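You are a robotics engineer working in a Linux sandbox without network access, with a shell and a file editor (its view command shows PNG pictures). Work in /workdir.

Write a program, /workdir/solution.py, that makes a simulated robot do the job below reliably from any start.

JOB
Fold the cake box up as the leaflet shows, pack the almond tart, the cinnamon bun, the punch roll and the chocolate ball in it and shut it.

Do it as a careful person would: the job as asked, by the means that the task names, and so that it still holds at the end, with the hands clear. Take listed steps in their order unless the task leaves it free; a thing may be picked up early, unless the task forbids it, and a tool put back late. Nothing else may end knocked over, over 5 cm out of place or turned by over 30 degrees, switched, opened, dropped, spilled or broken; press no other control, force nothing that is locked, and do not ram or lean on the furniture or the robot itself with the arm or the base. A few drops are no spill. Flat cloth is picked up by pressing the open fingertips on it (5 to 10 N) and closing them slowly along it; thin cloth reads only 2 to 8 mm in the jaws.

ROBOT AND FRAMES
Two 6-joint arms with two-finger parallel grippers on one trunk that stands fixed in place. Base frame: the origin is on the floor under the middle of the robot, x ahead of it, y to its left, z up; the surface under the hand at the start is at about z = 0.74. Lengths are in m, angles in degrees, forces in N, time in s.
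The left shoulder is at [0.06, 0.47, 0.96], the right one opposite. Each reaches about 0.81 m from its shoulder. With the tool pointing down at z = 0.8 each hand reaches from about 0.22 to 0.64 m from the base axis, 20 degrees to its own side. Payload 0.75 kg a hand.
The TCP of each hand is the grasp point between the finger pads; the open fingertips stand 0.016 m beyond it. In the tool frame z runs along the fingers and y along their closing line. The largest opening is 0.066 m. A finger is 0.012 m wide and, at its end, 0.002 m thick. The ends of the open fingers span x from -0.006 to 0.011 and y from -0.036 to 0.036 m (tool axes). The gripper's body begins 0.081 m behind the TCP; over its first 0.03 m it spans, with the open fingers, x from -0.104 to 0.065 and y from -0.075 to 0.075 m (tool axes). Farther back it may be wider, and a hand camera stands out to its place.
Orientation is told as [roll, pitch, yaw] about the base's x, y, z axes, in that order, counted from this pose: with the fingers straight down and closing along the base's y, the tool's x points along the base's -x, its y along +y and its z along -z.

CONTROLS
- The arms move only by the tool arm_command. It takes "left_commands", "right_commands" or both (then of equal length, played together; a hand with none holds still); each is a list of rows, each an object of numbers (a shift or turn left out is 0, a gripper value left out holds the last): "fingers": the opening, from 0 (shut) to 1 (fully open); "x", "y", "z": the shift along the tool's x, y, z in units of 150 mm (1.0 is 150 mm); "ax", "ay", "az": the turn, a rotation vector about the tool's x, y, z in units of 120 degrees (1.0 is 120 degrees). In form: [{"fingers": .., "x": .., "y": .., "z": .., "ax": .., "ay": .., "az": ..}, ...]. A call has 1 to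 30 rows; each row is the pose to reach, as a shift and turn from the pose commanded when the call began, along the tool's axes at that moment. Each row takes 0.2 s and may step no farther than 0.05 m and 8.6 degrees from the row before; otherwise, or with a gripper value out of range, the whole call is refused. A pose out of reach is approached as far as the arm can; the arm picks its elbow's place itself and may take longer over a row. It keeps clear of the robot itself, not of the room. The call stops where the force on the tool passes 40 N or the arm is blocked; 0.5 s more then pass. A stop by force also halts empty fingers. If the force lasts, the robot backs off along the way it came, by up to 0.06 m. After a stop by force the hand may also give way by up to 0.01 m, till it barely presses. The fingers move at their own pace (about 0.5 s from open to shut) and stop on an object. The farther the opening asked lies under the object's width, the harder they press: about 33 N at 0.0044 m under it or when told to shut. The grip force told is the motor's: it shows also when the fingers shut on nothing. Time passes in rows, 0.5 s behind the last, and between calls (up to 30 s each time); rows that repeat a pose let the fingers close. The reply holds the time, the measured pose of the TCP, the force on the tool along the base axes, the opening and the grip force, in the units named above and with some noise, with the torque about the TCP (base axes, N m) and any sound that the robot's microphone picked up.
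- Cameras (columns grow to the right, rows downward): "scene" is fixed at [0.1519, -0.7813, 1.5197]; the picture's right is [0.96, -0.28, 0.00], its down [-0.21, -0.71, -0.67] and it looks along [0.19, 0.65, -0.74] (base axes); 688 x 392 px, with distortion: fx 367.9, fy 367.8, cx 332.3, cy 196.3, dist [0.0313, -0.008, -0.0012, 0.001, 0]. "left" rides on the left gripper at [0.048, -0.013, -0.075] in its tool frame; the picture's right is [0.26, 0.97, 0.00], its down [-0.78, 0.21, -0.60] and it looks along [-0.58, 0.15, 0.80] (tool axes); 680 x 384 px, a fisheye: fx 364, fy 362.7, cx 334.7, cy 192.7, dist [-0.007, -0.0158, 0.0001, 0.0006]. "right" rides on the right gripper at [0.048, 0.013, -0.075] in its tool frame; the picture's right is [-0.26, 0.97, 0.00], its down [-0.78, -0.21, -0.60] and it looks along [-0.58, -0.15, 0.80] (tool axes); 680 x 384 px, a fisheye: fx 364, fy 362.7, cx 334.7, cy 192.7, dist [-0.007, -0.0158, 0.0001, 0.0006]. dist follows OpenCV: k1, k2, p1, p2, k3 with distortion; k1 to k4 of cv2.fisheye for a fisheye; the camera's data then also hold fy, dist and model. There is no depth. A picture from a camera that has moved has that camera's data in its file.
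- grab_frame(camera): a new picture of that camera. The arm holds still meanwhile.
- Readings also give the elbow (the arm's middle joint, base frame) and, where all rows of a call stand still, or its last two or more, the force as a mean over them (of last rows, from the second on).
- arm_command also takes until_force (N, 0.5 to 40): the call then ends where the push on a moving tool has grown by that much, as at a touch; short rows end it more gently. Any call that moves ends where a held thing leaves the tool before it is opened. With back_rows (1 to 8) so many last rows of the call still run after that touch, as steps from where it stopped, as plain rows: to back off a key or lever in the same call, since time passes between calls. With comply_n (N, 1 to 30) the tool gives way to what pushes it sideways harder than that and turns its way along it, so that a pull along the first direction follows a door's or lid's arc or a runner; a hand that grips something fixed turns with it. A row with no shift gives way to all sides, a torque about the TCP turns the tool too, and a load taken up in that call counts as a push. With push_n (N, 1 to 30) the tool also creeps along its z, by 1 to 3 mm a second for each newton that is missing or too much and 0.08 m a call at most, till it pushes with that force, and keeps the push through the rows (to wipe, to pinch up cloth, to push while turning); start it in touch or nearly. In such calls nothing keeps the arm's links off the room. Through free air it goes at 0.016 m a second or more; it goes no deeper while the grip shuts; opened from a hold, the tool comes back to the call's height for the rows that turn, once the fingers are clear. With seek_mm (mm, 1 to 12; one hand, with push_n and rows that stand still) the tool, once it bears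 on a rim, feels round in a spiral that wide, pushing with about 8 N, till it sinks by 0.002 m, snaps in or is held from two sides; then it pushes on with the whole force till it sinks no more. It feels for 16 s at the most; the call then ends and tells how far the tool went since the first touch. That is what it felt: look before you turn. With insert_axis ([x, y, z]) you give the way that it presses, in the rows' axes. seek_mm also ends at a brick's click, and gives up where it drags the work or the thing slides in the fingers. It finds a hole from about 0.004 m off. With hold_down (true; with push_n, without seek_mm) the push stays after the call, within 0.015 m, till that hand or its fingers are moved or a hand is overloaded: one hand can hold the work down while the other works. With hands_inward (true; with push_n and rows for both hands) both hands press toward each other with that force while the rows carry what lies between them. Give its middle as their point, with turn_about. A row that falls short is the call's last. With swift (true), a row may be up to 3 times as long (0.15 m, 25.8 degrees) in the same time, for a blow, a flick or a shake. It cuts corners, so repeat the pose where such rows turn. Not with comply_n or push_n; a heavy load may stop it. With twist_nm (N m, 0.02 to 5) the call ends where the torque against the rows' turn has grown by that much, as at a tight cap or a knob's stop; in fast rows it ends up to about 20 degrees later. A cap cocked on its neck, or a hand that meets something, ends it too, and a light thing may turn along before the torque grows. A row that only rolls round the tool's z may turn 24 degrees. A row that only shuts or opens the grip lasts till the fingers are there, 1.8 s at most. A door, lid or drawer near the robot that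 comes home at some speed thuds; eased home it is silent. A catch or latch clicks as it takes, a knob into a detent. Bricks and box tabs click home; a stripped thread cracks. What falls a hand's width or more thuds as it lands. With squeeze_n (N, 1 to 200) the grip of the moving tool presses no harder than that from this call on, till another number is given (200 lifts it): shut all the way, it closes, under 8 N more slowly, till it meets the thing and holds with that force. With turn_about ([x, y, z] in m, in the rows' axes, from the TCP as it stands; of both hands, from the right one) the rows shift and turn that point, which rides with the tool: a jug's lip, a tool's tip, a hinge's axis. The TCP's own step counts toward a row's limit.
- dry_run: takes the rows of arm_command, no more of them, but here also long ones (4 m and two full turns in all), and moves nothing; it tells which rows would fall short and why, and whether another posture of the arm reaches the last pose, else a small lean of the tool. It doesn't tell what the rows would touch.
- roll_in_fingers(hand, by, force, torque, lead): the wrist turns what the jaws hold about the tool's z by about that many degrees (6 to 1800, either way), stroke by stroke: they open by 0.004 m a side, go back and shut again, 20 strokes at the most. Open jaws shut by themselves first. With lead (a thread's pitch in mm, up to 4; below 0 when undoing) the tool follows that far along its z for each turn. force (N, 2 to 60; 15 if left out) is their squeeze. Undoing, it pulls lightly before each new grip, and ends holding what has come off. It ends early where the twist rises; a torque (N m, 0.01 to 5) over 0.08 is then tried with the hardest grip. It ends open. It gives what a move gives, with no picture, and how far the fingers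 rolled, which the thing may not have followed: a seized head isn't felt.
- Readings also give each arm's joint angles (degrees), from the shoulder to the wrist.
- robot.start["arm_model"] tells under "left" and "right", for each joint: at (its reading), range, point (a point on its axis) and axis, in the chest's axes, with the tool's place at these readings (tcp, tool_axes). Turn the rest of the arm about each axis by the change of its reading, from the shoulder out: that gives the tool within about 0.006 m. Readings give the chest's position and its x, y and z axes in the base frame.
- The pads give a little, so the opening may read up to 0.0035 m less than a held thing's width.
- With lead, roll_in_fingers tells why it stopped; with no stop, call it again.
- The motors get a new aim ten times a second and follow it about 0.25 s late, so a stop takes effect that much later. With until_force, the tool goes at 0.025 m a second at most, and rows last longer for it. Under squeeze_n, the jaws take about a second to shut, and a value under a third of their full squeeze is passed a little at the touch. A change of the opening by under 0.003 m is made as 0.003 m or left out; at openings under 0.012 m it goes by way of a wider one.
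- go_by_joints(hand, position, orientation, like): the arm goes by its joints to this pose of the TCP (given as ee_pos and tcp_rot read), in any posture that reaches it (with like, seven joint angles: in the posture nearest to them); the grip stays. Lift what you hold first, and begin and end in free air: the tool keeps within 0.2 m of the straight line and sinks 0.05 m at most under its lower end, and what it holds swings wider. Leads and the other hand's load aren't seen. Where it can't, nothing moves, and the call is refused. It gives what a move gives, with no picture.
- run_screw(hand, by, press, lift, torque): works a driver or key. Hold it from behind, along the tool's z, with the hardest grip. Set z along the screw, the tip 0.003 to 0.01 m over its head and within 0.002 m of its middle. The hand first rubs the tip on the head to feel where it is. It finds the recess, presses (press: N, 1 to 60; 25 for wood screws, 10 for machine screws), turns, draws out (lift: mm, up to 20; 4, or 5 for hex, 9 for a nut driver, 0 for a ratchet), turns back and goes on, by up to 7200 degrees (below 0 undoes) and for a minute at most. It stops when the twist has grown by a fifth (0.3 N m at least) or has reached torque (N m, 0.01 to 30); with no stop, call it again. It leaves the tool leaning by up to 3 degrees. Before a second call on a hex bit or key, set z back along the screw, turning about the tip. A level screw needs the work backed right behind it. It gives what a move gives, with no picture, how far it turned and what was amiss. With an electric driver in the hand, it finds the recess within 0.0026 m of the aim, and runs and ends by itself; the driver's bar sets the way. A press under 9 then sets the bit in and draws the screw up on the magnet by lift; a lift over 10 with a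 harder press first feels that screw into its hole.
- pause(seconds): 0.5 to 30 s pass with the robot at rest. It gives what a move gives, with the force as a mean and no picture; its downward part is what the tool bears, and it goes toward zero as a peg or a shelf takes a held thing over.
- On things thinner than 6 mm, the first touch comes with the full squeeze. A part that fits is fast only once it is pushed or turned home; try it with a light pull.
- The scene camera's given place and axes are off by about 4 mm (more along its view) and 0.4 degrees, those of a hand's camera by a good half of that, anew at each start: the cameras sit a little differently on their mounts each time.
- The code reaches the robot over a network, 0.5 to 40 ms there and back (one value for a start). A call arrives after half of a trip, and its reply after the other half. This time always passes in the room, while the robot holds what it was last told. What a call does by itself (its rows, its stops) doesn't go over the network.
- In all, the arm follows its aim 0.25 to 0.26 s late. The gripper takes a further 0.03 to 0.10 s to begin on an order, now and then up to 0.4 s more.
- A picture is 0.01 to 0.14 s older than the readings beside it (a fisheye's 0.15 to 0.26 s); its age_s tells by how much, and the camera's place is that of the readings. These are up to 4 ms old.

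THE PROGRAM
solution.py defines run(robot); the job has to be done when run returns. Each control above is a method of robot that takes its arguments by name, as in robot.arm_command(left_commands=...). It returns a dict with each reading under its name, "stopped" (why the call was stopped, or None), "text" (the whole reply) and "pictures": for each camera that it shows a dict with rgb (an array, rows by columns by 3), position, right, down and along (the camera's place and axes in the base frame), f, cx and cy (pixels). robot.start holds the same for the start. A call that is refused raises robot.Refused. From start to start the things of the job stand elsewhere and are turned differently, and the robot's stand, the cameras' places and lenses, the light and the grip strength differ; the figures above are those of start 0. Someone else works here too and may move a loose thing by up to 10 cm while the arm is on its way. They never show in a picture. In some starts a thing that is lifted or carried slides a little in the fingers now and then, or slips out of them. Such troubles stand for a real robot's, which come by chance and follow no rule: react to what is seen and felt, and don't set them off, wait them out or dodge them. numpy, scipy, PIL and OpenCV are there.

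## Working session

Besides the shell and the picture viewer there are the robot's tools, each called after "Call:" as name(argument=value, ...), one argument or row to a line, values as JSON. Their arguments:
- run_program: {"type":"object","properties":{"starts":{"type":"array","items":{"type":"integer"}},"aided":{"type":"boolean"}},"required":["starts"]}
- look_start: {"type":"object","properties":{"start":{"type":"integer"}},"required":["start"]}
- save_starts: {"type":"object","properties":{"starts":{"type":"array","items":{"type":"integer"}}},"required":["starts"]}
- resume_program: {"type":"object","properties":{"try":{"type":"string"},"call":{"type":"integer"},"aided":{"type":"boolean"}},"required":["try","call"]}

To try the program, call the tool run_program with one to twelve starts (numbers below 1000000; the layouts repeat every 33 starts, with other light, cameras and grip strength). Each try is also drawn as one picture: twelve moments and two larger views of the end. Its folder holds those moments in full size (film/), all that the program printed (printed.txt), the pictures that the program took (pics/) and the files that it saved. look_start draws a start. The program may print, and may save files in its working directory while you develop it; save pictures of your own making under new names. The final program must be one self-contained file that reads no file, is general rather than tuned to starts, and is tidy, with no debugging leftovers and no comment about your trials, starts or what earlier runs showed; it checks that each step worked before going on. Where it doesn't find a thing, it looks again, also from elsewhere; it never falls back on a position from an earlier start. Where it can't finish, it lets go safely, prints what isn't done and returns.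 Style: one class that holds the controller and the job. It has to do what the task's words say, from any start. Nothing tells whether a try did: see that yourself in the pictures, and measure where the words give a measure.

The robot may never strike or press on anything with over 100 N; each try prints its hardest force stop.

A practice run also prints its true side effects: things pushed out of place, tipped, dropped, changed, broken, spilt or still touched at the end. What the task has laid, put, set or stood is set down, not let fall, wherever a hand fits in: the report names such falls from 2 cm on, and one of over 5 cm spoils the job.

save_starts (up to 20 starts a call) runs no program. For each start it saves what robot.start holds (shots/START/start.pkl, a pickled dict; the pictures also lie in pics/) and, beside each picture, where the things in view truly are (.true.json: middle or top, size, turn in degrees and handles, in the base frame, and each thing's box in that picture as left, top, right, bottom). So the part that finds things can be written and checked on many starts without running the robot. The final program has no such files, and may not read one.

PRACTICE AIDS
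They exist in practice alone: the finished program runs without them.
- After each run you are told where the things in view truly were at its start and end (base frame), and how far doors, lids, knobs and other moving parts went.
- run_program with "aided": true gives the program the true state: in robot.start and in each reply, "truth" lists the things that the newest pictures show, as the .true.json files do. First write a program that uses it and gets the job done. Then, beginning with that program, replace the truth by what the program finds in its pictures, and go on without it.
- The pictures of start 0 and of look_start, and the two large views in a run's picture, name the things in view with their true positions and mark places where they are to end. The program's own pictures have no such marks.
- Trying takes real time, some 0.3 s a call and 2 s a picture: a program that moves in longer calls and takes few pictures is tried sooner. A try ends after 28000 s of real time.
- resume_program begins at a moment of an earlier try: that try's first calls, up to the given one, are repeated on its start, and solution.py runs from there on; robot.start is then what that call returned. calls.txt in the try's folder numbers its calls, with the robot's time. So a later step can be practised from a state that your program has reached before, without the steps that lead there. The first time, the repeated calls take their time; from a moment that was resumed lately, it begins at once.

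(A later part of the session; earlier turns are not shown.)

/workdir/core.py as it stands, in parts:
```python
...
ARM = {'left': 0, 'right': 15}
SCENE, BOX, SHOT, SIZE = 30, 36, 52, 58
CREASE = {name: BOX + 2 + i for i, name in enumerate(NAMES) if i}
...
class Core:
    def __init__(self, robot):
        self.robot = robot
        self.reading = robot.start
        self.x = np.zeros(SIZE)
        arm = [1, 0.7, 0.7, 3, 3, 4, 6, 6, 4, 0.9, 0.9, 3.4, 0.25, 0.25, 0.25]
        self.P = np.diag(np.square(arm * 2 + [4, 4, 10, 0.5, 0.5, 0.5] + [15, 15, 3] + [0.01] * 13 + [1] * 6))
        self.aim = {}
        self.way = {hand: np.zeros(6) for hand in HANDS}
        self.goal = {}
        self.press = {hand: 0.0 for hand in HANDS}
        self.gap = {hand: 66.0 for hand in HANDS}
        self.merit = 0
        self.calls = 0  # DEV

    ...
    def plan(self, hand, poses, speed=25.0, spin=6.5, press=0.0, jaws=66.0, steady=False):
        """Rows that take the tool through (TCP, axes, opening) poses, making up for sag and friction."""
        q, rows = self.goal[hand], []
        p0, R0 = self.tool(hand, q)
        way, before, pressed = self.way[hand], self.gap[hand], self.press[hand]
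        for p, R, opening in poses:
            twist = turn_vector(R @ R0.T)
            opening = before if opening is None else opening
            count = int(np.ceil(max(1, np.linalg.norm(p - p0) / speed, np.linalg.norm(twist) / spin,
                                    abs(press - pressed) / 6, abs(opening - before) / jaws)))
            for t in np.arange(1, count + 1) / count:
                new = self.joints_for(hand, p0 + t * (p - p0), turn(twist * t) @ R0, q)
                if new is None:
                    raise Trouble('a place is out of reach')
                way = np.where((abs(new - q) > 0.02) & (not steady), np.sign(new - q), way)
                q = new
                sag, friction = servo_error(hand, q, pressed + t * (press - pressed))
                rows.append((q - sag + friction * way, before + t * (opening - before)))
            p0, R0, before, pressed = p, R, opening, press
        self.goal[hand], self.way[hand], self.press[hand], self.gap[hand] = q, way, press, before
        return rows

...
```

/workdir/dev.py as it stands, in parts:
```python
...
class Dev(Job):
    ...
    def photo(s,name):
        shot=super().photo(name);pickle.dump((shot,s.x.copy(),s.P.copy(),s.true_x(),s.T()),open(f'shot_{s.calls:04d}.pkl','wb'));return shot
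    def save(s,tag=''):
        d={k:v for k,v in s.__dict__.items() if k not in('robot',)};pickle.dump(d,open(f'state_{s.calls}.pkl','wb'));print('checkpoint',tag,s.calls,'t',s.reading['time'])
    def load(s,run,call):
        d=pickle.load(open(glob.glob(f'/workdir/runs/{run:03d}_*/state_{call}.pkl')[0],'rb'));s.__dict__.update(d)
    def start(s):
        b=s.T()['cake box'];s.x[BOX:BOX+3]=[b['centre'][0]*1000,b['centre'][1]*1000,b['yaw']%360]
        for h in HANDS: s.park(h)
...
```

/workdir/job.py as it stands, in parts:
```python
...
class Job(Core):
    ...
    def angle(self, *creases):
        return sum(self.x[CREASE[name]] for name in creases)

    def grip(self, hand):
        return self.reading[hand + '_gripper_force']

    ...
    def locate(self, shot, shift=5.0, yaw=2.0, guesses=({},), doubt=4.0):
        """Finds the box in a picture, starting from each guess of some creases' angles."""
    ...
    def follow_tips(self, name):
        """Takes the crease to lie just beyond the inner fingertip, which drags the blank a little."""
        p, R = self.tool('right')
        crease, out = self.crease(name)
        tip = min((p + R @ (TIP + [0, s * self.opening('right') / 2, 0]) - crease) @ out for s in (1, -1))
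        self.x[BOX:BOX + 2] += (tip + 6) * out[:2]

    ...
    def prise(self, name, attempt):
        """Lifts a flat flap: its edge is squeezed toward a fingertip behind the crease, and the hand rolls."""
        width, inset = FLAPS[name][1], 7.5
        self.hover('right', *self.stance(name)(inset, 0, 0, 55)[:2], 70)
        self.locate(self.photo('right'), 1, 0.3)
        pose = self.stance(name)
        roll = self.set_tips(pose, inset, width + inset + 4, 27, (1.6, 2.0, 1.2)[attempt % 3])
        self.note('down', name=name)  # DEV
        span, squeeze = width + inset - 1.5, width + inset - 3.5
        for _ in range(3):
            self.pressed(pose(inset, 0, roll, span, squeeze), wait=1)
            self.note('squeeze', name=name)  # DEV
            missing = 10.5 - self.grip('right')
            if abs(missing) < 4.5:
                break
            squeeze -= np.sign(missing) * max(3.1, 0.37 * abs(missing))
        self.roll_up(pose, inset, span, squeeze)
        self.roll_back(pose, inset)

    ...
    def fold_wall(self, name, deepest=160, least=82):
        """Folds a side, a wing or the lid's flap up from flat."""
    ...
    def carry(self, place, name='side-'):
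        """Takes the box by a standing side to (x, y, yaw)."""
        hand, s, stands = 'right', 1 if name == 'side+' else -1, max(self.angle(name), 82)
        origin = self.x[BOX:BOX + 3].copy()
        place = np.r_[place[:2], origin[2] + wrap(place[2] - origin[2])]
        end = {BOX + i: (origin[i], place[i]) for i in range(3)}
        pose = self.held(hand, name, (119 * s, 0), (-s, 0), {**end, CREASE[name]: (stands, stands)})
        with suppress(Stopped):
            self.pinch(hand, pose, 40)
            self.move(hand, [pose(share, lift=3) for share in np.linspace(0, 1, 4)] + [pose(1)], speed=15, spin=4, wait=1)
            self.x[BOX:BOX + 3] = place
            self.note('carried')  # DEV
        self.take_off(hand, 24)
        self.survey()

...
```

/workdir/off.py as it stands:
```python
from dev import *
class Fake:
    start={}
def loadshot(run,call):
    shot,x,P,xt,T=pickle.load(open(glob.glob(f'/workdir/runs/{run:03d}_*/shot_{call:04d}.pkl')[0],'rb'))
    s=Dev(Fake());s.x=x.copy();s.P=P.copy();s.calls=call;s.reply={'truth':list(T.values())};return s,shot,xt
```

```bash
cd /workdir && cut -c1-210 runs/052_start28/printed.txt | sed -n 20,110p
```

```text
[532] wing+ rolled: in (-3.1, 3.0) out (41.7, 14.0) op 46.2 g 4.8 F 6,23 | 17.4
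[533] wing+ rolled: in (-2.2, 3.3) out (38.1, 23.0) op 44.8 g 8.6 F 9,22 | 29.9
[534] wing+ rolled: in (-2.1, 3.6) out (33.7, 29.6) op 44.3 g 6.8 F 9,25 | 40.1
[535] wing+ rolled: in (-0.7, 3.7) out (29.4, 34.2) op 42.9 g 6.5 F 10,22 | 47.7
[542] see right 0.93 box [ 387.6 -125.3  179.9] err [ 0.4  0.8 -0.1] {'top': (89, 86), 'heel+': (78, 82), 'wing+': (11, 20)} [318.40000000000003, 332.40000000000003, 330.40000000000003, 284.4, 248.4000000000000
[551] wing+ down: in (-5.8, 2.5) out (51.2, 2.5) op 57.0 g 0.0 F 2,28 | 20.0
[552] wing+ closed: in (-5.2, 2.5) out (44.5, 2.4) op 49.7 g 0.0 F 4,23 | 20.0
[553] wing+ closed: in (-5.2, 2.6) out (41.5, 2.9) op 46.7 g 0.0 F 4,23 | 20.0
[554] wing+ closed: in (-5.1, 2.6) out (40.8, 2.8) op 45.9 g 6.6 F 7,26 | 20.1
[555] wing+ rolled: in (-5.3, 3.1) out (38.5, 14.0) op 45.1 g 4.1 F 6,21 | 35.6
[556] wing+ rolled: in (-4.8, 3.0) out (34.4, 21.9) op 43.5 g 9.6 F 8,26 | 48.8
[557] wing+ rolled: in (-4.9, 3.7) out (29.6, 28.4) op 42.4 g 6.6 F 8,25 | 59.7
[558] wing+ rolled: in (-5.2, 4.1) out (24.2, 33.1) op 41.3 g 5.9 F 6,22 | 69.9
[565] see right 0.94 box [ 386.6 -125.9  180. ] err [ 0.4  0.3 -0.1] {'heel+': (79, 82), 'wing+': (31, 33)} [292.4, 300.4, 330.0, 338.0, 316.0, 248.0, 248.0]
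[573] wing+ down: in (-5.7, 2.7) out (47.2, 2.9) op 52.9 g 0.1 F 4,25 | 33.2
[574] wing+ closed: in (-5.6, 2.5) out (39.2, 2.8) op 44.8 g 0.0 F 4,26 | 33.2
[575] wing+ closed: in (-5.7, 2.5) out (36.1, 2.8) op 41.8 g 0.1 F 4,26 | 33.2
[576] wing+ closed: in (-5.4, 2.5) out (33.1, 2.8) op 38.6 g 2.7 F 4,25 | 38.3
[577] wing+ closed: in (-5.5, 2.6) out (29.6, 2.9) op 35.1 g 1.7 F 4,26 | 44.4
[578] wing+ slid: in (-5.5, 2.5) out (7.2, 2.6) op 12.7 g 0.3 F 6,28 | 76.4
[579] wing+ rolled: in (-5.5, 3.1) out (3.5, 6.7) op 9.7 g 0.0 F 6,24 | 101.1
[580] wing+ rolled: in (-5.8, 3.6) out (-1.6, 7.8) op 5.9 g 0.1 F 6,23 | 126.5
[581] wing+ rolled: in (-5.1, 2.8) out (5.3, 3.6) op 10.5 g 0.1 F 2,20 | 82.6
[587] see right 0.96 box [ 391.9 -124.1  180.5] err [ 0.7  1.2 -0.2] {'side+': (88, 92), 'heel+': (78, 82), 'wing+': (68, 67)} [206.00000000000003, 208.00000000000003, 208.00000000000003, 212.00000000000003, 22
checkpoint  587 t 726.2
[590] see right 0.99 box [ 394.4 -124.6  180.5] err [ 3.1  0.1 -0.2] {'side+': (88, 92), 'heel+': (78, 82), 'wing-': (2, 1)} 
[593] see right 0.96 box [ 392.1 -124.4  180.7] err [0.8 0.3 0. ] {'heel+': (78, 82)} 
[600] wing- down: in (-10.3, 2.2) out (45.6, 0.4) op 55.9 g 0.0 F -5,27 | 0.6
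[601] wing- squeeze: in (-9.9, 2.2) out (44.3, 0.6) op 54.3 g 17.5 F 5,29 | 0.9
[602] STOP out of reach, approached as far as the arm can: row 1 (row 1: the arm can't take that pose from this posture; short by 0.0 m and 4.0 degrees): tips [-76.4 238.    3.1] [-127.6  236.9    1.5] op 51.3 
[603] STOP stopped in row 2 (right hand): the force on the tool passed its limit at 50 N (the readings are from after the stop); the commanded pose is now the me: tips [-76.4 238.1   3.1] [-127.7  237.1    3.2]
[608] see right 1.00 box [ 393.8 -123.7  179.9] err [ 3.5  0.9 -0. ] {'heel+': (78, 82), 'wing-': (3, 1)} [204.0, 200.0, 196.0, 192.0, -168.0, -158.4, -112.8]
[611] see right 0.96 box [ 390.8 -123.6  180.1] err [0.5 1.  0.2] {'heel+': (78, 82), 'wing+': (64, 67)} 
[619] wing- down: in (-5.0, 2.1) out (50.1, 0.2) op 55.1 g 0.2 F -7,28 | 1.0
[620] wing- squeeze: in (-4.7, 2.0) out (45.5, 0.2) op 50.2 g 6.7 F 5,26 | 1.0
[621] wing- rolled: in (-4.9, 2.4) out (42.7, 13.7) op 48.9 g 2.3 F 6,26 | 18.2
[622] wing- rolled: in (-4.4, 2.9) out (38.6, 23.8) op 47.8 g 8.1 F -4,25 | 32.0
[623] wing- rolled: in (-4.5, 3.4) out (31.1, 28.0) op 43.2 g 0.1 F -2,22 | 11.3
[624] wing- rolled: in (-5.0, 3.5) out (26.0, 32.9) op 42.7 g 0.0 F 2,24 | 11.3
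[626] STOP out of reach, approached as far as the arm can: row 3 (row 3: the arm can't take that pose from this posture; short by 0.008 m and 2.0 degrees): tips [-75.9 233.7   3.5] [-128.8  232.8   37.7] op 62.
[631] see right 0.98 box [ 397.  -125.2  179.7] err [7.4 0.4 0.2] {'heel+': (78, 82), 'wing+': (62, 67), 'wing-': (7, 11)} [170.8, 174.0, 174.0, 170.0, -168.0, -148.4, -114.79999999999998]
[634] see right 0.73 box [ 390.6 -124.5  179.9] err [1.  1.1 0.4] {'heel+': (78, 82), 'wing+': (62, 67), 'wing-': (0, 11)} 
[641] wing- down: in (-8.9, 2.1) out (47.3, 0.6) op 56.2 g 0.3 F 0,27 | 11.3
[642] wing- squeeze: in (-8.6, 2.0) out (43.7, 0.2) op 52.4 g 12.4 F 4,30 | 11.3
[643] wing- rolled: in (-8.8, 2.6) out (41.2, 14.0) op 51.3 g 8.3 F 4,24 | 29.5
[644] wing- rolled: in (-9.0, 2.9) out (36.2, 24.2) op 50.0 g 4.4 F -7,27 | 44.7
[645] wing- rolled: in (-7.1, 3.5) out (30.9, 30.1) op 46.4 g 2.0 F 2,14 | 54.3
[646] wing- rolled: in (0.4, 3.9) out (30.0, 32.0) op 40.8 g 4.8 F 6,19 | 57.6
[648] STOP out of reach, approached as far as the arm can: row 3 (row 3: the arm can't take that pose from this posture; short by 0.006 m and 2.0 degrees): tips [-81.1 235.7   3.4] [-134.9  233.9   37.1] op 63.
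[653] see right 0.97 box [ 404.8 -124.2  178.3] err [20.4  1.1 -0.1] {'heel+': (78, 82), 'wing+': (63, 67), 'wing-': (20, 26)} [138.8, 158.8, 178.8, 178.8, 187.20000000000002, -146.4, -100.80000000000001]
[661] wing- down: in (11.6, 2.6) out (68.3, 2.5) op 56.7 g 0.0 F 2,24 | 0.2
[662] wing- closed: in (11.9, 2.3) out (60.0, 1.8) op 48.1 g 1.2 F 4,26 | 0.1
[663] wing- closed: in (11.7, 2.2) out (57.1, 1.9) op 45.4 g 1.3 F 3,25 | 0.1
[664] wing- closed: in (12.0, 2.4) out (53.6, 2.1) op 41.6 g 1.0 F 3,25 | 0.1
[665] wing- closed: in (11.9, 2.4) out (50.8, 2.1) op 38.9 g 1.2 F 4,26 | 0.1
[666] wing- closed: in (11.9, 2.2) out (47.3, 1.8) op 35.4 g 1.6 F 3,25 | 0.1
[667] wing- slid: in (18.6, 2.4) out (30.2, 2.5) op 11.6 g 0.0 F 7,21 | 0.2
[668] wing- rolled: in (18.6, 2.8) out (26.3, 5.9) op 8.4 g 0.1 F 4,20 | 0.2
[669] STOP out of reach, approached as far as the arm can: row 2 (row 2: the arm can't take that pose from this posture; short by 0.008 m and 2.0 degrees): tips [-99.  234.9   3.3] [-106.4  235.1    7.5] op 8.6
[674] see right 0.97 box [ 372.4 -123.1  177. ] err [1.2 0.9 0.3] {'heel+': (78, 82), 'wing+': (62, 67), 'heel-': (78, 81), 'wing-': (1, 10)} [210.0, 159.6, 154.39999999999998, 137.2, 123.6, 127.6, 131.6]
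[677] see right 0.73 box [ 371.6 -123.3  177.2] err [0.3 0.6 0.5] {'heel+': (78, 82), 'wing+': (61, 67), 'heel-': (77, 81), 'wing-': (0, 10)} 
[684] wing- down: in (-6.2, 2.3) out (50.0, 0.8) op 56.2 g 1.7 F -0,27 | 9.6
[685] wing- squeeze: in (-6.3, 2.2) out (43.8, 0.4) op 50.2 g 6.6 F -1,31 | 9.6
[686] wing- rolled: in (-6.5, 2.4) out (41.3, 13.7) op 49.1 g 3.0 F -0,27 | 27.4
[687] wing- rolled: in (-3.8, 3.1) out (38.2, 23.5) op 46.7 g 4.4 F -7,22 | 40.8
[688] wing- rolled: in (-1.0, 3.3) out (34.0, 28.0) op 42.9 g 2.4 F 2,15 | 48.3
[689] wing- rolled: in (0.1, 3.7) out (29.9, 32.2) op 41.3 g 12.9 F 7,20 | 56.0
[691] STOP out of reach, approached as far as the arm can: row 3 (row 3: the arm can't take that pose from this posture; short by 0.005 m and 2.0 degrees): tips [-81.1 234.4   3.6] [-134.9  234.    36.7] op 63.
[696] see right 0.94 box [ 378.6 -123.6  176.7] err [14.4  1.3 -0. ] {'heel+': (78, 82), 'wing+': (62, 67), 'heel-': (78, 81), 'wing-': (14, 23)} [159.20000000000002, 169.20000000000002, 170.8, 168.8, 168.8, -1
[704] wing- down: in (7.8, 2.3) out (65.0, 2.4) op 57.2 g 0.0 F -2,23 | 0.4
[705] wing- closed: in (7.6, 2.2) out (56.7, 2.3) op 49.1 g 0.0 F 6,24 | 0.3
[706] wing- closed: in (7.4, 2.4) out (53.6, 2.3) op 46.2 g 0.0 F 6,24 | 0.3
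[707] wing- closed: in (7.6, 2.3) out (50.8, 2.1) op 43.2 g 0.0 F 6,23 | 0.3
[708] wing- closed: in (7.7, 2.3) out (47.9, 2.1) op 40.2 g 0.5 F 5,25 | 0.3
[709] wing- closed: in (7.5, 2.0) out (44.8, 1.8) op 37.3 g 0.4 F 5,24 | 0.3
[710] wing- slid: in (12.5, 2.5) out (24.1, 2.6) op 11.6 g 0.1 F 6,20 | 0.2
[711] wing- rolled: in (12.3, 3.1) out (20.0, 6.2) op 8.4 g 0.1 F 2,18 | 0.2
[712] wing- rolled: in (11.2, 3.4) out (17.6, 9.6) op 8.9 g 0.1 F 6,27 | 0.2
[713] STOP out of reach, approached as far as the arm can: row 3 (row 3: the arm can't take that pose from this posture; short by 0.006 m and 2.0 degrees): tips [-92.3 233.1   3.1] [-101.3  232.9    8.4] op 10.
[718] see right 0.82 box [ 360.6 -125.2  174.6] err [ 2.6 -0.   0.4] {'heel+': (78, 82), 'wing+': (62, 67), 'heel-': (78, 81), 'wing-': (3, 10)} [153.2, 149.20000000000002, 141.2, 115.20000000000002, 85.2000000
[721] see right 0.74 box [ 358.  -124.9  174.7] err [0.  0.3 0.5] {'heel+': (78, 82), 'wing+': (62, 67), 'heel-': (77, 81), 'wing-': (0, 10)} 
[729] wing- down: in (-5.5, 2.4) out (50.1, 0.5) op 55.6 g 0.2 F -6,28 | 9.5
[730] wing- squeeze: in (-5.2, 2.3) out (44.1, 0.6) op 49.4 g 5.5 F 3,28 | 9.5
[731] wing- squeeze: in (-5.1, 2.0) out (43.8, 0.2) op 48.9 g 11.7 F 1,28 | 9.6
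[732] wing- rolled: in (-5.1, 2.5) out (41.4, 13.6) op 47.8 g 9.3 F 2,24 | 27.4
[733] wing- rolled: in (-4.7, 3.1) out (37.5, 23.8) op 47.0 g 6.0 F -7,26 | 42.1
[734] wing- rolled: in (-5.3, 3.2) out (32.3, 29.5) op 45.9 g 3.2 F -2,25 | 52.1
[735] wing- rolled: in (1.2, 4.2) out (30.6, 32.4) op 40.8 g 4.2 F 1,22 | 56.2
[742] see right 0.77 box [ 375.3 -123.5  173.4] err [20.3  0.5 -0.1] {'heel+': (78, 82), 'wing+': (62, 67), 'wing-': (19, 23)} [80.80000000000001, 82.80000000000001, 92.80000000000001, 102.80000000000001, -155.
[750] wing- down: in (8.4, 2.4) out (64.8, 2.1) op 56.4 g 0.1 F 3,24 | 0.5
[751] wing- closed: in (8.2, 2.3) out (56.8, 1.8) op 48.6 g 0.1 F 6,26 | 0.5
```

```bash
cd /workdir && python3 mont.py 52 fit 2 0.45 542,587,653,674
```

```text
(no output)
```

View /workdir/v/a.png

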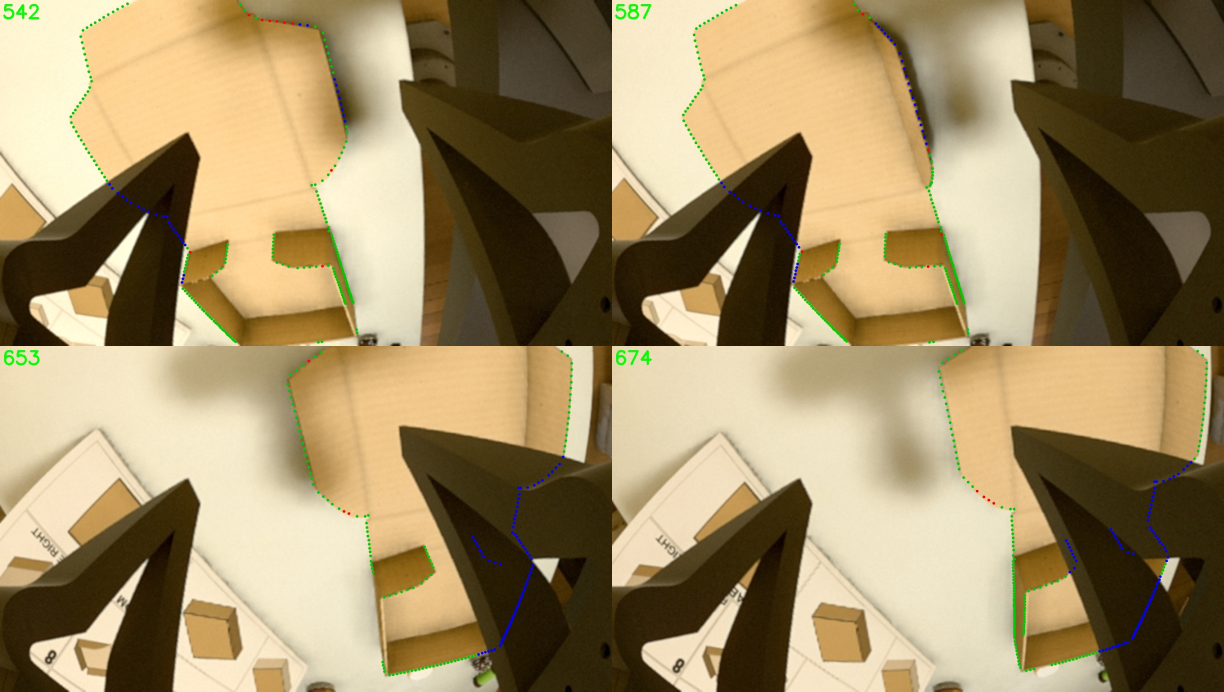

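```bash
cd /workdir && cat > t8.py <<'E'
from off import *
for c in (590,631,653,674,696,742):
    s,shot,xt=loadshot(52,c)
    print(c,'prior box',s.x[BOX:BOX+3],'true',xt[BOX:BOX+3],'arm',s.x[15:30].round(1),'q',shot['joints'])
    print('   sig',np.sqrt(np.diag(s.P))[15:30].round(2),np.sqrt(np.diag(s.P))[BOX:SHOT].round(1))
    x0=s.x.copy()
    s.locate(shot,5,2,[{'wing-':a} for a in range(0,73,12)],6)
    print('   d',(s.x-x0)[15:30].round(1),s.x[SHOT:],np.sqrt(np.diag(s.P))[BOX:BOX+3], s.x[BOX+3:SHOT])
E
python3 t8.py; rm -f fit_*.jpg
```

```text
590 prior box [ 391.9 -124.1  180.5] true [ 391.3 -124.8  180.7] arm [ 0.3  0.  -0.  -0.3  1.5 -1.4  5.6  0.   0.4  1.4 -1.4  4.1  0.1  0.2  0.2] q [  8.1  19.6  92.6   0.4  66.4 -80.7]
   sig [0.3 0.1 0.2 0.1 0.2 0.2 3.6 3.8 0.8 0.1 0.1 0.2 0.  0.1 0.1] [4.1 3.9 0.3 2.1 3.3 3.  0.  0.  0.  0.5 3.  1.3 0.9 0.7 3.  0.8]
[590] see right 0.98 box [ 397.8 -124.8  180.4] err [ 6.5  0.  -0.2] {'side+': (88, 92), 'heel+': (78, 82), 'wing-': (5, 1)} [101.19999999999999, 105.19999999999999, 135.6, 112.0, -168.0, -158.4, -152.8]
   d [-0. -0.  0.  0. -0. -0. -0.  0.  0.  0.  0.  0.  0. -0. -0.] [ 5.2  0.  -0.5 -0.1 -0.1 -0. ] [4.9 4.  0.3] [85.  88.2 89.8 -0.  -0.  -0.  88.4 89.4 78.1 66.  91.3 89.5 79.9]
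631 prior box [ 393.2 -123.6  180.1] true [ 389.6 -125.6  179.5] arm [ 0.3  0.  -0.  -0.3  1.5 -1.4  5.5  0.1  0.3  1.4 -1.4  4.1  0.1  0.2  0.2] q [  8.   19.3  93.    0.2  65.9 -80.4]
   sig [0.3 0.1 0.2 0.1 0.2 0.2 3.6 3.8 0.8 0.1 0.1 0.2 0.  0.1 0.1] [4.1 4.  0.3 2.4 3.3 3.  0.  0.  0.  1.6 3.  3.3 2.2 1.  3.  1.7]
[631] see right 0.98 box [ 397.  -125.2  179.7] err [7.4 0.4 0.2] {'heel+': (78, 82), 'wing+': (62, 67), 'wing-': (7, 11)} [170.8, 174.0, 174.0, 170.0, -168.0, -148.4, -114.79999999999998]
   d [ 0. -0.  0. -0. -0.  0.  0.  0.  0.  0.  0.  0.  0. -0. -0.] [ 6.7  0.  -0.4 -0.  -0.  -0. ] [4.9 4.  0.3] [84.5 88.2 89.8 -0.  -0.  -0.  89.9 89.4 78.1 62.1 90.6 89.2 79.6]
653 prior box [ 388.7 -124.5  179.9] true [ 384.3 -125.3  178.4] arm [ 0.3  0.  -0.1 -0.3  1.6 -1.4  5.4  0.1  0.3  1.4 -1.4  4.1  0.1  0.2  0.2] q [  7.9  18.2  94.3   0.3  65.7 -80.5]
   sig [0.3 0.1 0.2 0.1 0.2 0.2 3.6 3.8 0.8 0.1 0.1 0.2 0.  0.1 0.1] [4.1 4.  0.3 2.4 3.3 3.  0.  0.  0.  1.8 3.  3.3 2.3 0.6 3.  1.6]
[653] see right 0.97 box [ 404.8 -124.2  178.3] err [20.4  1.1 -0.1] {'heel+': (78, 82), 'wing+': (63, 67), 'wing-': (20, 26)} [138.8, 158.8, 178.8, 178.8, 187.20000000000002, -146.4, -100.80000000000001]
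   d [ 0.   0.   0.  -0.  -0.   0.   0.1 -0.   0.1 -0.   0.   0.   0.   0.   0. ] [19.9 -0.  -0.  -0.  -0.  -0. ] [4.6 4.  0.3] [84.4 88.2 89.8 -0.  -0.  -0.  90.2 89.4 78.1 62.6 90.4 89.1 79.1]
674 prior box [ 408.  -124.3  178.3] true [ 371.3 -123.9  176.7] arm [ 0.3  0.  -0.  -0.3  1.5 -1.4  5.5  0.1  0.3  1.4 -1.4  4.1  0.1  0.2  0.2] q [  7.4  20.2  91.2   0.3  67.  -79.2]
   sig [0.3 0.1 0.2 0.1 0.2 0.2 3.6 3.8 0.8 0.1 0.1 0.2 0.  0.1 0.1] [4.6 4.  0.3 1.9 3.3 3.  0.  0.  0.  2.3 3.  3.3 1.9 1.  3.  1.4]
[674] see right 0.97 box [ 372.4 -123.1  177. ] err [1.2 0.9 0.3] {'heel+': (78, 82), 'wing+': (62, 67), 'heel-': (78, 81), 'wing-': (1, 10)} [210.0, 159.6, 154.39999999999998, 137.2, 123.6, 127.6, 131.6]
   d [-0. -0.  0.  0. -0. -0. -0.  0. -0.  0.  0.  0.  0. -0. -0.] [ 1.3  0.  -0.3 -0.  -0.1  0. ] [5.2 4.  0.3] [84.2 88.2 89.8 -0.  -0.  -0.  91.6 89.4 78.  61.5 88.5 89.2 77.9]
696 prior box [ 374.4 -123.4  177.2] true [ 364.3 -124.9  176.7] arm [ 0.3  0.  -0.1 -0.3  1.6 -1.4  5.4  0.1  0.2  1.4 -1.4  4.1  0.1  0.2  0.2] q [  8.2  13.5 101.7   0.5  63.  -77.7]
   sig [0.3 0.1 0.2 0.1 0.2 0.2 3.6 3.8 0.8 0.1 0.1 0.2 0.  0.1 0.1] [4.  3.9 0.3 2.4 3.3 3.  0.  0.  0.  1.4 3.  3.3 2.6 0.7 3.  1.6]
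[696] see right 0.94 box [ 378.6 -123.6  176.7] err [14.4  1.3 -0. ] {'heel+': (78, 82), 'wing+': (62, 67), 'heel-': (78, 81), 'wing-': (14, 23)} [159.20000000000002, 169.20000000000002, 170.8, 168.8, 168.8, -172.4, -115.6]
   d [ 0. -0.  0. -0. -0.  0.  0. -0.  0. -0.  0.  0.  0.  0. -0.] [13.7  0.  -0.1 -0.   0.  -0. ] [4.9 3.9 0.3] [83.9 88.2 89.8 -0.  -0.  -0.  91.4 89.4 78.  62.4 89.5 89.2 78. ]
742 prior box [ 358.4 -124.9  174.7] true [ 355.  -124.   173.4] arm [ 0.3  0.  -0.1 -0.3  1.6 -1.4  5.4  0.1  0.2  1.4 -1.4  4.1  0.1  0.2  0.2] q [  7.9   8.9 108.5   0.4  61.2 -75.1]
   sig [0.3 0.1 0.2 0.1 0.1 0.2 3.6 3.8 0.8 0.1 0.1 0.2 0.  0.1 0.1] [4.  3.9 0.3 2.4 3.3 3.  0.  0.  0.  1.5 3.  3.3 2.9 0.7 3.  1.5]
[742] see right 0.77 box [ 375.3 -123.5  173.4] err [20.3  0.5 -0.1] {'heel+': (78, 82), 'wing+': (62, 67), 'wing-': (19, 23)} [80.80000000000001, 82.80000000000001, 92.80000000000001, 102.80000000000001, -155.6, -159.2, -107.59999999999998]
   d [ 0. -0.  0. -0. -0.  0.  0. -0.  0. -0.  0.  0.  0.  0. -0.] [19.2  0.  -0.2 -0.  -0.  -0. ] [4.8 4.  0.3] [83.7 88.2 89.8 -0.  -0.  -0.  91.5 89.4 78.  62.4 89.4 89.2 78.1]
```

```bash
cd /workdir && cp core.py core_v6.py && cp job.py job_v6.py && python3 - <<'E'
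import re
c=open('core.py').read()
c=c.replace("SCENE, BOX, SHOT, SIZE = 30, 36, 52, 58","SCENE, BOX, SHOT, SIZE = 30, 36, 53, 59")
c=c.replace("[15, 15, 3] + [0.01] * 13","[15, 15, 3] + [0.01] * 14")
# the jaws only take steps of 3 mm or more
c=c.replace("""                rows.append((q - sag + friction * way, before + t * (opening - before)))
""","""                # The jaws take no step under 3 mm.
                gap = before + t * (opening - before)
                if min(abs(gap - told), abs(gap - opening)) > 3.05 or t == 1:
                    told = gap
                rows.append((q - sag + friction * way, told))
""")
c=c.replace("""        way, before, pressed = self.way[hand], self.gap[hand], self.press[hand]
""","""        way, before, told, pressed = self.way[hand], self.gap[hand], self.gap[hand], self.press[hand]
""")
open('core.py','w').write(c)
d=open('dev.py').read()
d=d.replace("s.__dict__.update(d)","""s.__dict__.update(d)
        if len(s.x)==58:
            s.x=np.insert(s.x,52,0.);s.x[SHOT:]=0;P=np.zeros((59,59));P[:52,:52]=s.P[:52,:52];P[52,52]=1e-4;P[53:,53:]=np.eye(6);s.P=P""")
open('dev.py','w').write(d)
j=open('job.py').read()
j=j.replace("""            missing = 10.5 - self.grip('right')
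            if abs(missing) < 4.5:
                break
            squeeze -= np.sign(missing) * max(3.1, 0.37 * abs(missing))
""","""            if self.grip('right') > 6:
                break
            squeeze -= 3.1
""")
open('job.py','w').write(j)
E
grep -n "squeeze" runs/04[0-2]*/printed.txt | cut -c1-150 | head -30
```

```text
runs/042_start28/printed.txt:4:[59] side- squeeze: in (-8.2, 2.3) out (51.7, 0.7) op 59.9 g 11.3 F 1,28 | 0.3
runs/042_start28/printed.txt:11:[82] side- squeeze: in (-7.1, 2.4) out (52.0, 0.5) op 59.1 g 8.4 F 4,28 | 4.5
runs/042_start28/printed.txt:45:[176] side+ squeeze: in (-7.3, 2.9) out (51.6, 1.1) op 58.9 g 8.4 F 8,32 | 0.1
runs/042_start28/printed.txt:88:[293] inner squeeze: in (-9.7, 2.5) out (52.1, 1.0) op 61.8 g 14.3 F 9,27 | -0.0 0.9 0.0
runs/042_start28/printed.txt:89:[295] inner squeeze: in (-9.4, 2.4) out (52.4, 1.0) op 61.8 g 9.5 F 2,27 | -0.0 1.0 -0.0
```

```bash
cd /workdir && python3 - <<'E'
j=open('job.py').read()
j=j.replace("self.x[BOX:BOX + 2] += (tip + 6) * out[:2]","self.x[BOX:BOX + 2] += np.clip(tip + 6, -8, 8) * out[:2]")
j=j.replace("hand, s, stands = 'right', 1 if name == 'side+' else -1, max(self.angle(name), 82)","hand, s, stands = 'right', 1 if name == 'side+' else -1, np.clip(self.angle(name), 82, 89)")
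open('job.py','w').write(j)
E
cat > solution.py <<'E'
import sys;sys.path.insert(0,'/workdir')
from dev import *
def run(robot):
    s=Dev(robot);s.load(52,514);s.quiet=('front','top','inner','ear+','ear-')
    s.fold_wall('flap',170);s.save()
    s.fold_wall('wing+',168);s.save()
    s.carry(np.array([395,-55,160.]));s.save()
    s.fold_wall('wing-',168);s.photo('scene');s.save()
E
```

```text
(no output)
```

Call:
resume_program(
  try="052_start28",
  call=514,
  aided=true,
)

```text
start 28: the program crashed; ended at 861 s after 181 calls; force stops 2, the hardest at 52 N; side effects: cake box lid is still touched; picture: runs/053_start28/film.png
truly, at the start (base frame, m): cake box middle [0.349, -0.249, 0.741], turned 167.0 degrees; almond tart middle [0.412, 0.036, 0.752], turned 81.0 degrees; cake box inside top [0.349, -0.25, 0.742], turned 167.0 degrees; cinnamon bun middle [0.583, 0.078, 0.753], turned -101.0 degrees; punch roll middle [0.266, 0.167, 0.752], turned 53.0 degrees; chocolate ball middle [0.298, 0.084, 0.756], turned -142.0 degrees; cake box right side middle [0.242, -0.225, 0.741], turned to -0.0 degrees (shut 90.0, open 0.0); cake box front wall middle [0.374, -0.138, 0.741], turned to -0.0 degrees (shut 90.0, open 0.0); cake box back wall middle [0.324, -0.359, 0.741], turned to -0.0 degrees (shut 90.0, open 0.0); cake box left side middle [0.456, -0.273, 0.741], turned to -0.0 degrees (shut 90.0, open 0.0); cake box right front ear middle [0.267, -0.113, 0.741], turned to -0.0 degrees (shut 90.0, open 0.0); cake box inner wall middle [0.386, -0.083, 0.741], turned to -0.0 degrees (shut 90.0, open 0.0); cake box wall top middle [0.38, -0.111, 0.741], turned to -0.0 degrees (shut 90.0, open 0.0); cake box right back ear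 middle [0.218, -0.334, 0.741], turned to 0.0 degrees (shut 90.0, open 0.0); cake box left front ear middle [0.481, -0.162, 0.741], turned to -0.0 degrees (shut 90.0, open 0.0); cake box left back ear middle [0.431, -0.382, 0.741], turned to 0.0 degrees (shut 90.0, open 0.0)
truly, at the end (base frame, m): cake box middle [0.356, -0.535, 0.985], turned 48.0 degrees; almond tart middle [0.412, 0.042, 0.752], turned 77.0 degrees; cake box inside top [0.356, -0.534, 0.985], turned 48.0 degrees; cinnamon bun middle [0.583, 0.078, 0.753], turned -101.0 degrees; punch roll middle [0.266, 0.167, 0.752], turned 53.0 degrees; chocolate ball middle [0.298, 0.084, 0.756], turned -142.0 degrees; cake box right lid wing middle [0.238, -0.331, 0.911], turned to 34.9 degrees (shut 90.0, open 0.0); cake box lid middle [0.206, -0.371, 0.994], turned to -3.7 degrees (shut 90.0, open 0.0); cake box lid flap middle [0.161, -0.298, 1.005], turned to 91.1 degrees (shut 90.0, open 0.0); cake box back wall middle [0.283, -0.449, 0.992], turned to -2.9 degrees (shut 90.0, open 0.0); cake box right back ear middle [0.333, -0.436, 0.95], turned to 81.7 degrees (shut 90.0, open 0.0); cake box left lid wing middle [0.175, -0.399, 1.086], turned to 0.5 degrees (shut 90.0, open 0.0); cake box right side middle [0.398, -0.495, 0.92], turned to 90.8 degrees (shut 90.0, open 0.0); cake box left side middle [0.351, -0.546, 1.071], turned to 90.8 degrees (shut 90.0, open 0.0); cake box inner wall middle [0.427, -0.584, 0.991], turned to 93.7 degrees (shut 90.0, open 0.0); cake box wall top middle [0.447, -0.571, 1.001], turned to 85.5 degrees (shut 90.0, open 0.0)
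truly, parts that move: cake box right side turns from 90 (shut) to 0 (open) degrees: -0 at the start, -0 to 91.5 on the way, 90.8 at the end; cake box front wall turns from 90 (shut) to 0 (open) degrees: -0 at the start, -0 to 89.5 on the way, 89.5 at the end; cake box back wall turns from 90 (shut) to 0 (open) degrees: -0 at the start, -2.9 to 6.1 on the way, -2.9 at the end; cake box left side turns from 90 (shut) to 0 (open) degrees: -0 at the start, -0 to 91.5 on the way, 90.8 at the end; cake box right front ear turns from 90 (shut) to 0 (open) degrees: -0 at the start, -0 to 89.6 on the way, 89.6 at the end; cake box inner wall turns from 90 (shut) to 0 (open) degrees: -0 at the start, -0 to 93.7 on the way, 93.7 at the end; cake box wall top turns from 90 (shut) to 0 (open) degrees: -0 at the start, -0 to 85.5 on the way, 85.5 at the end; cake box right back ear turns from 90 (shut) to 0 (open) degrees: 0 at the start, -36.7 to 159.9 on the way, 81.7 at the end
box [ 381.7 -115.8  181.4] 1 flap 91 side+ 91 side- 91 heel+ 82 heel- 81 wing+ 35
[677] see right 0.06 box [ 370.9 -110.6  180. ] err [12.9 55.4  1.4] {'inner': (90, 94), 'lid': (0, -4), 'heel+': (78, 82), 'wing+': (82, 35)} [-297.6, -349.2, -351.6, -329.2, -315.2, -324.4, -229.6]
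[680] see right 0.00 box [ 373.6 -118.1  179.2] err [276.6 158.2 -89.2] {'inner': (90, 94), 'lid': (0, -4), 'heel+': (77, 82), 'wing+': (0, 35)} [-223.60000000000002, -223.60000000000002, -223.60000000000002, -223.60000000000002, -223.60000000000002, -223.60000000000002, -223.60000000000002]
[683] see right 0.02 box [393.5 -94.9 185.8] err [164.4  77.2 -33.1] {'inner': (90, 94), 'lid': (0, -3), 'heel+': (77, 82), 'wing+': (12, 35)} [-184.8, -184.79999999999998, -184.79999999999998, -268.4, -237.59999999999997, -254.39999999999998, -245.60000000000002]
[686] see right 0.06 box [464.1 -71.9 182.9] err [ 13.7 194.8  44.1] {'inner': (90, 94), 'lid': (0, -3), 'side+': (88, 91), 'heel+': (77, 82), 'wing+': (60, 35)} [-420.4, -418.4, -410.8, -408.40000000000003, -412.4, -374.4, -391.2]
[689] see right 0.02 box [ 379.7 -113.5  179.8] err [ 169.8  427.4 -178.9] {'inner': (90, 94), 'lid': (0, -3), 'heel+': (77, 82), 'wing+': (60, 35)} [-136.0, -138.0, -138.0, -136.0, -134.0, -130.0, -134.0]
[692] see right 0.00 box [ 380.7 -116.3  180.8] err [ 241.5  337.4 -143.6] {'back': (0, 6), 'lid': (0, 14), 'heel+': (77, 82), 'wing+': (0, 35)} [-130.0, -130.0, -130.0, -130.0, -130.0, -130.0, -130.0]
[695] see right 0.00 box [ 380.7 -116.3  180.8] err [ 23.4 417.6 137.7] {'inner': (90, 94), 'lid': (0, -4), 'heel+': (77, 82), 'wing+': (72, 35)} [-230.0, -230.0, -230.0, -230.0, -230.0, -224.0, -222.0]
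Traceback (most recent call last):
  File "solution.py", line 6, in run
    s.fold_wall('wing+',168);s.save()
    ~~~~~~~~~~~^^^^^^^^^^^^^
  File "/workdir/job.py", line 385, in fold_wall
    self.lift_flap(name)
    ~~~~~~~~~~~~~~^^^^^^
  File "/workdir/job.py", line 297, in lift_flap
    self.inspect(*self.stance(name)(7, 0, 0, 55)[:2], guesses=guesses, doubt=6 / len(creases))
    ~~~~~~~~~~~~^^^^^^^^^^^^^^^^^^^^^^^^^^^^^^^^^^^^^^^^^^^^^^^^^^^^^^^^^^^^^^^^^^^^^^^^^^^^^^
  File "/workdir/job.py", line 80, in inspect
    raise Trouble('the box is not found')
core.Trouble: the box is not found
```

```bash
cd /workdir && cut -c1-230 runs/053_start28/printed.txt | grep -v "^\[6[89]" | head -90; grep -n "" runs/053_start28/calls.txt | sed -n 660,680p | cut -c1-200
```

```text
[517] see right 1.00 box [ 387.8 -126.4  179.7] err [-0.8  1.1  0. ] {'top': (90, 86), 'flap': (-3, 0)} 
[520] see right 0.98 box [ 388.8 -126.6  179.7] err [ 0.1  1.  -0. ] {'flap': (-3, 0)} 
[528] flap down: in (-8.3, 2.5) out (48.4, 1.0) op 56.7 g 0.1 F 2,26 | 0.3
[529] flap squeeze: in (-8.1, 2.4) out (43.4, 0.7) op 51.6 g 5.0 F 2,28 | 0.2
[530] flap squeeze: in (-8.1, 2.4) out (43.2, 0.7) op 51.3 g 15.0 F 2,27 | 0.2
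[531] flap rolled: in (-7.9, 2.7) out (41.2, 14.5) op 50.5 g 12.5 F 2,28 | 18.3
[532] flap rolled: in (-8.1, 3.2) out (33.8, 22.6) op 46.2 g 0.1 F 3,22 | 13.9
[533] flap rolled: in (-8.1, 3.5) out (28.1, 28.6) op 44.0 g 0.0 F 3,23 | 8.9
[534] flap rolled: in (-7.9, 3.7) out (19.2, 29.5) op 37.5 g 0.0 F 2,21 | 8.9
[541] see right 0.92 box [ 388.5 -126.4  179.6] err [-0.1  2.  -0. ] {'top': (90, 86), 'flap': (7, 9)} [92.0, 108.0, 94.0, 86.0, 72.4, -18.0, -18.0]
[544] see right 0.98 box [ 389.2 -126.7  179.6] err [0.5 1.7 0. ] {} 
[553] flap down: in (-8.7, 2.6) out (47.6, 0.5) op 56.4 g 0.0 F -0,27 | 8.9
[554] flap squeeze: in (-8.3, 2.4) out (43.0, 0.5) op 51.3 g 6.0 F 2,27 | 8.9
[555] flap squeeze: in (-7.3, 2.3) out (42.6, 0.4) op 50.0 g 11.0 F 1,27 | 8.9
[556] flap rolled: in (-7.4, 2.9) out (40.3, 14.4) op 49.1 g 8.6 F 2,22 | 27.3
[557] flap rolled: in (-7.2, 3.0) out (36.3, 23.5) op 48.1 g 5.4 F 4,26 | 40.8
[558] flap rolled: in (-7.2, 3.2) out (31.4, 30.1) op 47.0 g 2.2 F 4,22 | 52.0
[559] flap rolled: in (-1.5, 3.8) out (28.8, 33.0) op 42.1 g 4.7 F 4,22 | 56.3
[566] see right 0.98 box [ 389.3 -125.7  179.2] err [-0.5  1.1 -0.1] {'top': (90, 86), 'flap': (26, 26)} [82.8, 112.8, 116.8, 120.8, 118.8, 16.4, -11.999999999999998]
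[574] flap down: in (-9.3, 2.5) out (46.1, 2.5) op 55.4 g 0.2 F -0,24 | 25.7
[575] flap closed: in (-9.1, 2.5) out (38.4, 2.6) op 47.5 g 0.3 F 0,24 | 25.7
[576] flap closed: in (-9.1, 2.6) out (37.9, 2.6) op 47.0 g 7.6 F 1,24 | 25.4
[577] flap rolled: in (-9.1, 2.7) out (34.8, 13.0) op 45.1 g 1.3 F 2,24 | 43.6
[578] flap rolled: in (-9.2, 3.1) out (29.7, 21.1) op 42.9 g 3.0 F 2,26 | 58.3
[579] flap rolled: in (-8.1, 3.5) out (25.0, 26.3) op 40.2 g 5.3 F 4,22 | 69.6
[580] flap rolled: in (-8.2, 3.8) out (19.6, 30.2) op 38.3 g 4.1 F 4,25 | 80.3
[587] see right 1.00 box [ 389.5 -126.5  179.1] err [-0.3  1.1 -0.2] {'top': (90, 86), 'flap': (40, 39)} [36.0, 40.0, 124.8, 128.8, 132.8, 132.8, 132.8]
[596] flap down: in (-10.6, 2.5) out (39.1, 2.6) op 49.7 g 0.1 F 2,24 | 38.9
[597] flap closed: in (-10.6, 2.4) out (31.2, 2.5) op 41.8 g 1.1 F 1,27 | 39.5
[598] flap closed: in (-10.7, 2.5) out (27.6, 2.5) op 38.3 g 1.4 F 0,24 | 45.8
[599] flap slid: in (-10.6, 2.4) out (2.4, 2.4) op 13.0 g 0.9 F 2,24 | 80.9
[600] flap rolled: in (-10.4, 2.9) out (-1.4, 6.5) op 9.7 g 0.1 F 2,24 | 108.2
[601] flap rolled: in (-10.3, 3.8) out (-4.7, 9.2) op 7.8 g 0.0 F 3,25 | 129.2
[602] flap rolled: in (-10.7, 2.7) out (0.9, 3.4) op 11.6 g 0.1 F 2,17 | 86.5
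[608] see right 0.84 box [ 387.9 -117.   179.4] err [-1.8  0.8  0.1] {'top': (90, 86), 'flap': (66, 65)} [-24.0, -26.000000000000007, -26.000000000000007, -24.000000000000004, 80.0, 84.0, 84.0]
[613] pinched: tips [  0.6 312.2  32.3] [  0.6 313.   32.1] op 0.8 g 29.0 F [ 1. -1.  0.] | box [ 389.2 -116.9  179.6] 0 flap 77 side+ 92 side- 91 heel+ 82 heel- 81
[614] bent: tips [  0.4 280.7  19.3] [  0.4 281.1  19.9] op 0.8 g 29.2 F [2. 4. 6.] | box [ 394.6 -118.8  178.6] 0 flap 145 side+ 91 side- 91 heel+ 82 heel- 81
[615] slack: tips [  1.9 273.1   5.4] [  1.8 278.7  11.3] op 8.1 g 1.0 F [-5. -4. -4.] | box [ 393.4 -118.   178.3] 0 flap 164 side+ 91 side- 91 heel+ 82 heel- 81
[619] flat 40: tips [  1.9 271.7   3.1] [  1.8 283.8   9.9] op 13.8 g 0.1 F [ 3.  4. 32.] | box [ 393.3 -117.8  178.3] 0 flap 161 side+ 91 side- 91 heel+ 82 heel- 81
[620] STOP stopped in row 5 (right hand): the held thing left the tool; the commanded pose is now the measured one: tips [  1.4 275.    7.8] [  1.3 280.8  13.9] op 8.4 g 0.5 F [-1. -1. -1.] | box [ 394.3 -117.   178.4] 0 flap 157 
[622] again: tips [  2.1 283.4  18.7] [  2.1 283.9  19.4] op 0.8 g 29.5 F [3. 3. 5.] | box [ 393.7 -116.8  178.6] 0 flap 143 side+ 91 side- 91 heel+ 82 heel- 81
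[628] see right 1.00 box [ 384.8 -118.2  180.2] err [-1.8  0.3  0.4] {'top': (90, 86), 'flap': (90, 91)} [52.8, 83.6]
checkpoint  628 t 780.5
[631] see right 0.94 box [ 386.1 -118.6  179.7] err [-0.6  0.3 -0.1] {'top': (89, 86), 'wing+': (0, 0)} 
[634] see right 0.87 box [ 386.6 -118.3  179.5] err [-0.   0.3 -0.3] {'inner': (90, 94), 'heel+': (78, 82)} 
[643] wing+ down: in (-6.4, 2.7) out (49.0, 0.8) op 55.4 g 0.0 F -3,34 | 0.5
[644] wing+ squeeze: in (-6.1, 2.6) out (44.1, 0.9) op 50.2 g 5.5 F 8,31 | 0.5
[645] wing+ squeeze: in (-6.1, 2.5) out (43.9, 0.8) op 50.0 g 14.6 F 3,34 | 0.5
[646] wing+ rolled: in (-5.9, 2.9) out (42.2, 14.4) op 49.4 g 11.7 F 9,25 | 18.1
[647] wing+ rolled: in (-5.9, 3.4) out (38.0, 24.3) op 48.6 g 9.7 F 10,25 | 31.6
[648] wing+ rolled: in (-6.0, 3.9) out (32.6, 31.5) op 47.5 g 7.3 F 12,22 | 43.0
[649] wing+ rolled: in (-5.6, 4.3) out (27.0, 36.5) op 45.9 g 5.5 F 9,24 | 52.3
[650] STOP stopped in row 1 (right hand): the force on the tool passed its limit at 44 N (the readings are from after the stop); the commanded pose is now the me: tips [118.2 236.4  50.2] [ 74.4 236.5   4.7] op 63.2 g 0.1 F [2. 1.
[655] see right 0.96 box [ 384.5 -116.3  180.8] err [-0.4  0.9  0. ] {'top': (89, 86), 'heel+': (77, 82), 'wing+': (14, 23)} [303.2, 323.2, 323.2, 291.2, 247.2, 241.2, 240.4]
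[663] wing+ down: in (-5.3, 2.8) out (51.9, 3.0) op 57.2 g 0.1 F 2,18 | 22.7
[664] wing+ closed: in (-5.5, 2.9) out (43.4, 3.0) op 48.9 g 0.1 F 4,16 | 22.7
[665] wing+ closed: in (-5.3, 2.7) out (40.3, 2.9) op 45.6 g 0.1 F 6,19 | 22.7
[666] wing+ closed: in (-5.3, 2.8) out (39.8, 3.1) op 45.1 g 7.5 F 4,18 | 22.8
[667] wing+ rolled: in (-5.4, 3.1) out (37.2, 13.9) op 44.0 g 3.7 F 8,22 | 38.8
[668] wing+ rolled: in (-5.0, 3.4) out (33.1, 21.9) op 42.4 g 7.7 F 8,22 | 51.9
[669] wing+ rolled: in (-5.0, 3.9) out (28.4, 28.1) op 41.3 g 4.4 F 8,23 | 63.1
[670] STOP stopped in row 3 (right hand): the held thing left the tool; the commanded pose is now the measured one: tips [107.  237.6  31.5] [ 80.2 237.9   4.8] op 37.8 g 3.9 F [-0. -0.  4.] | box [ 384.7 -115.8  181.4] 0 flap 91 
[671] wing+ rolled: in (-0.5, 4.2) out (26.4, 31.2) op 38.1 g 5.4 F 8,27 | 68.9
[672] STOP stopped in row 2 (right hand): the force on the tool passed its limit at 52 N (the readings are from after the stop); the commanded pose is now the me: tips [114.7 236.8  45.7] [ 77.8 237.5   6.8] op 53.7 g 0.1 F [5. 1.
[677] see right 0.06 box [ 370.9 -110.6  180. ] err [12.9 55.4  1.4] {'inner': (90, 94), 'lid': (0, -4), 'heel+': (78, 82), 'wing+': (82, 35)} [-297.6, -349.2, -351.6, -329.2, -315.2, -324.4, -229.6]
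Traceback (most recent call last):
  File "solution.py", line 6, in run
    s.fold_wall('wing+',168);s.save()
    ~~~~~~~~~~~^^^^^^^^^^^^^
  File "/workdir/job.py", line 385, in fold_wall
    self.lift_flap(name)
    ~~~~~~~~~~~~~~^^^^^^
  File "/workdir/job.py", line 297, in lift_flap
    self.inspect(*self.stance(name)(7, 0, 0, 55)[:2], guesses=guesses, doubt=6 / len(creases))
    ~~~~~~~~~~~~^^^^^^^^^^^^^^^^^^^^^^^^^^^^^^^^^^^^^^^^^^^^^^^^^^^^^^^^^^^^^^^^^^^^^^^^^^^^^^
  File "/workdir/job.py", line 80, in inspect
    raise Trouble('the box is not found')
core.Trouble: the box is not found
660:660 820.3 s arm_command
661:661 821.2 s arm_command
662:662 822.7 s arm_command
663:663 823.6 s arm_command
664:664 824.6 s arm_command
665:665 825.5 s arm_command
666:666 826.4 s arm_command
667:667 827.7 s arm_command
668:668 829.3 s arm_command
669:669 830.5 s arm_command
670:670 832.0 s arm_command
671:671 832.9 s arm_command
672:672 833.6 s arm_command
673:673 836.3 s arm_command
674:674 837.2 s arm_command
675:675 838.4 s go_by_joints
676:676 839.4 s pause
677:677 839.4 s grab_frame
678:678 842.1 s go_by_joints
679:679 843.1 s pause
680:680 843.1 s grab_frame
```

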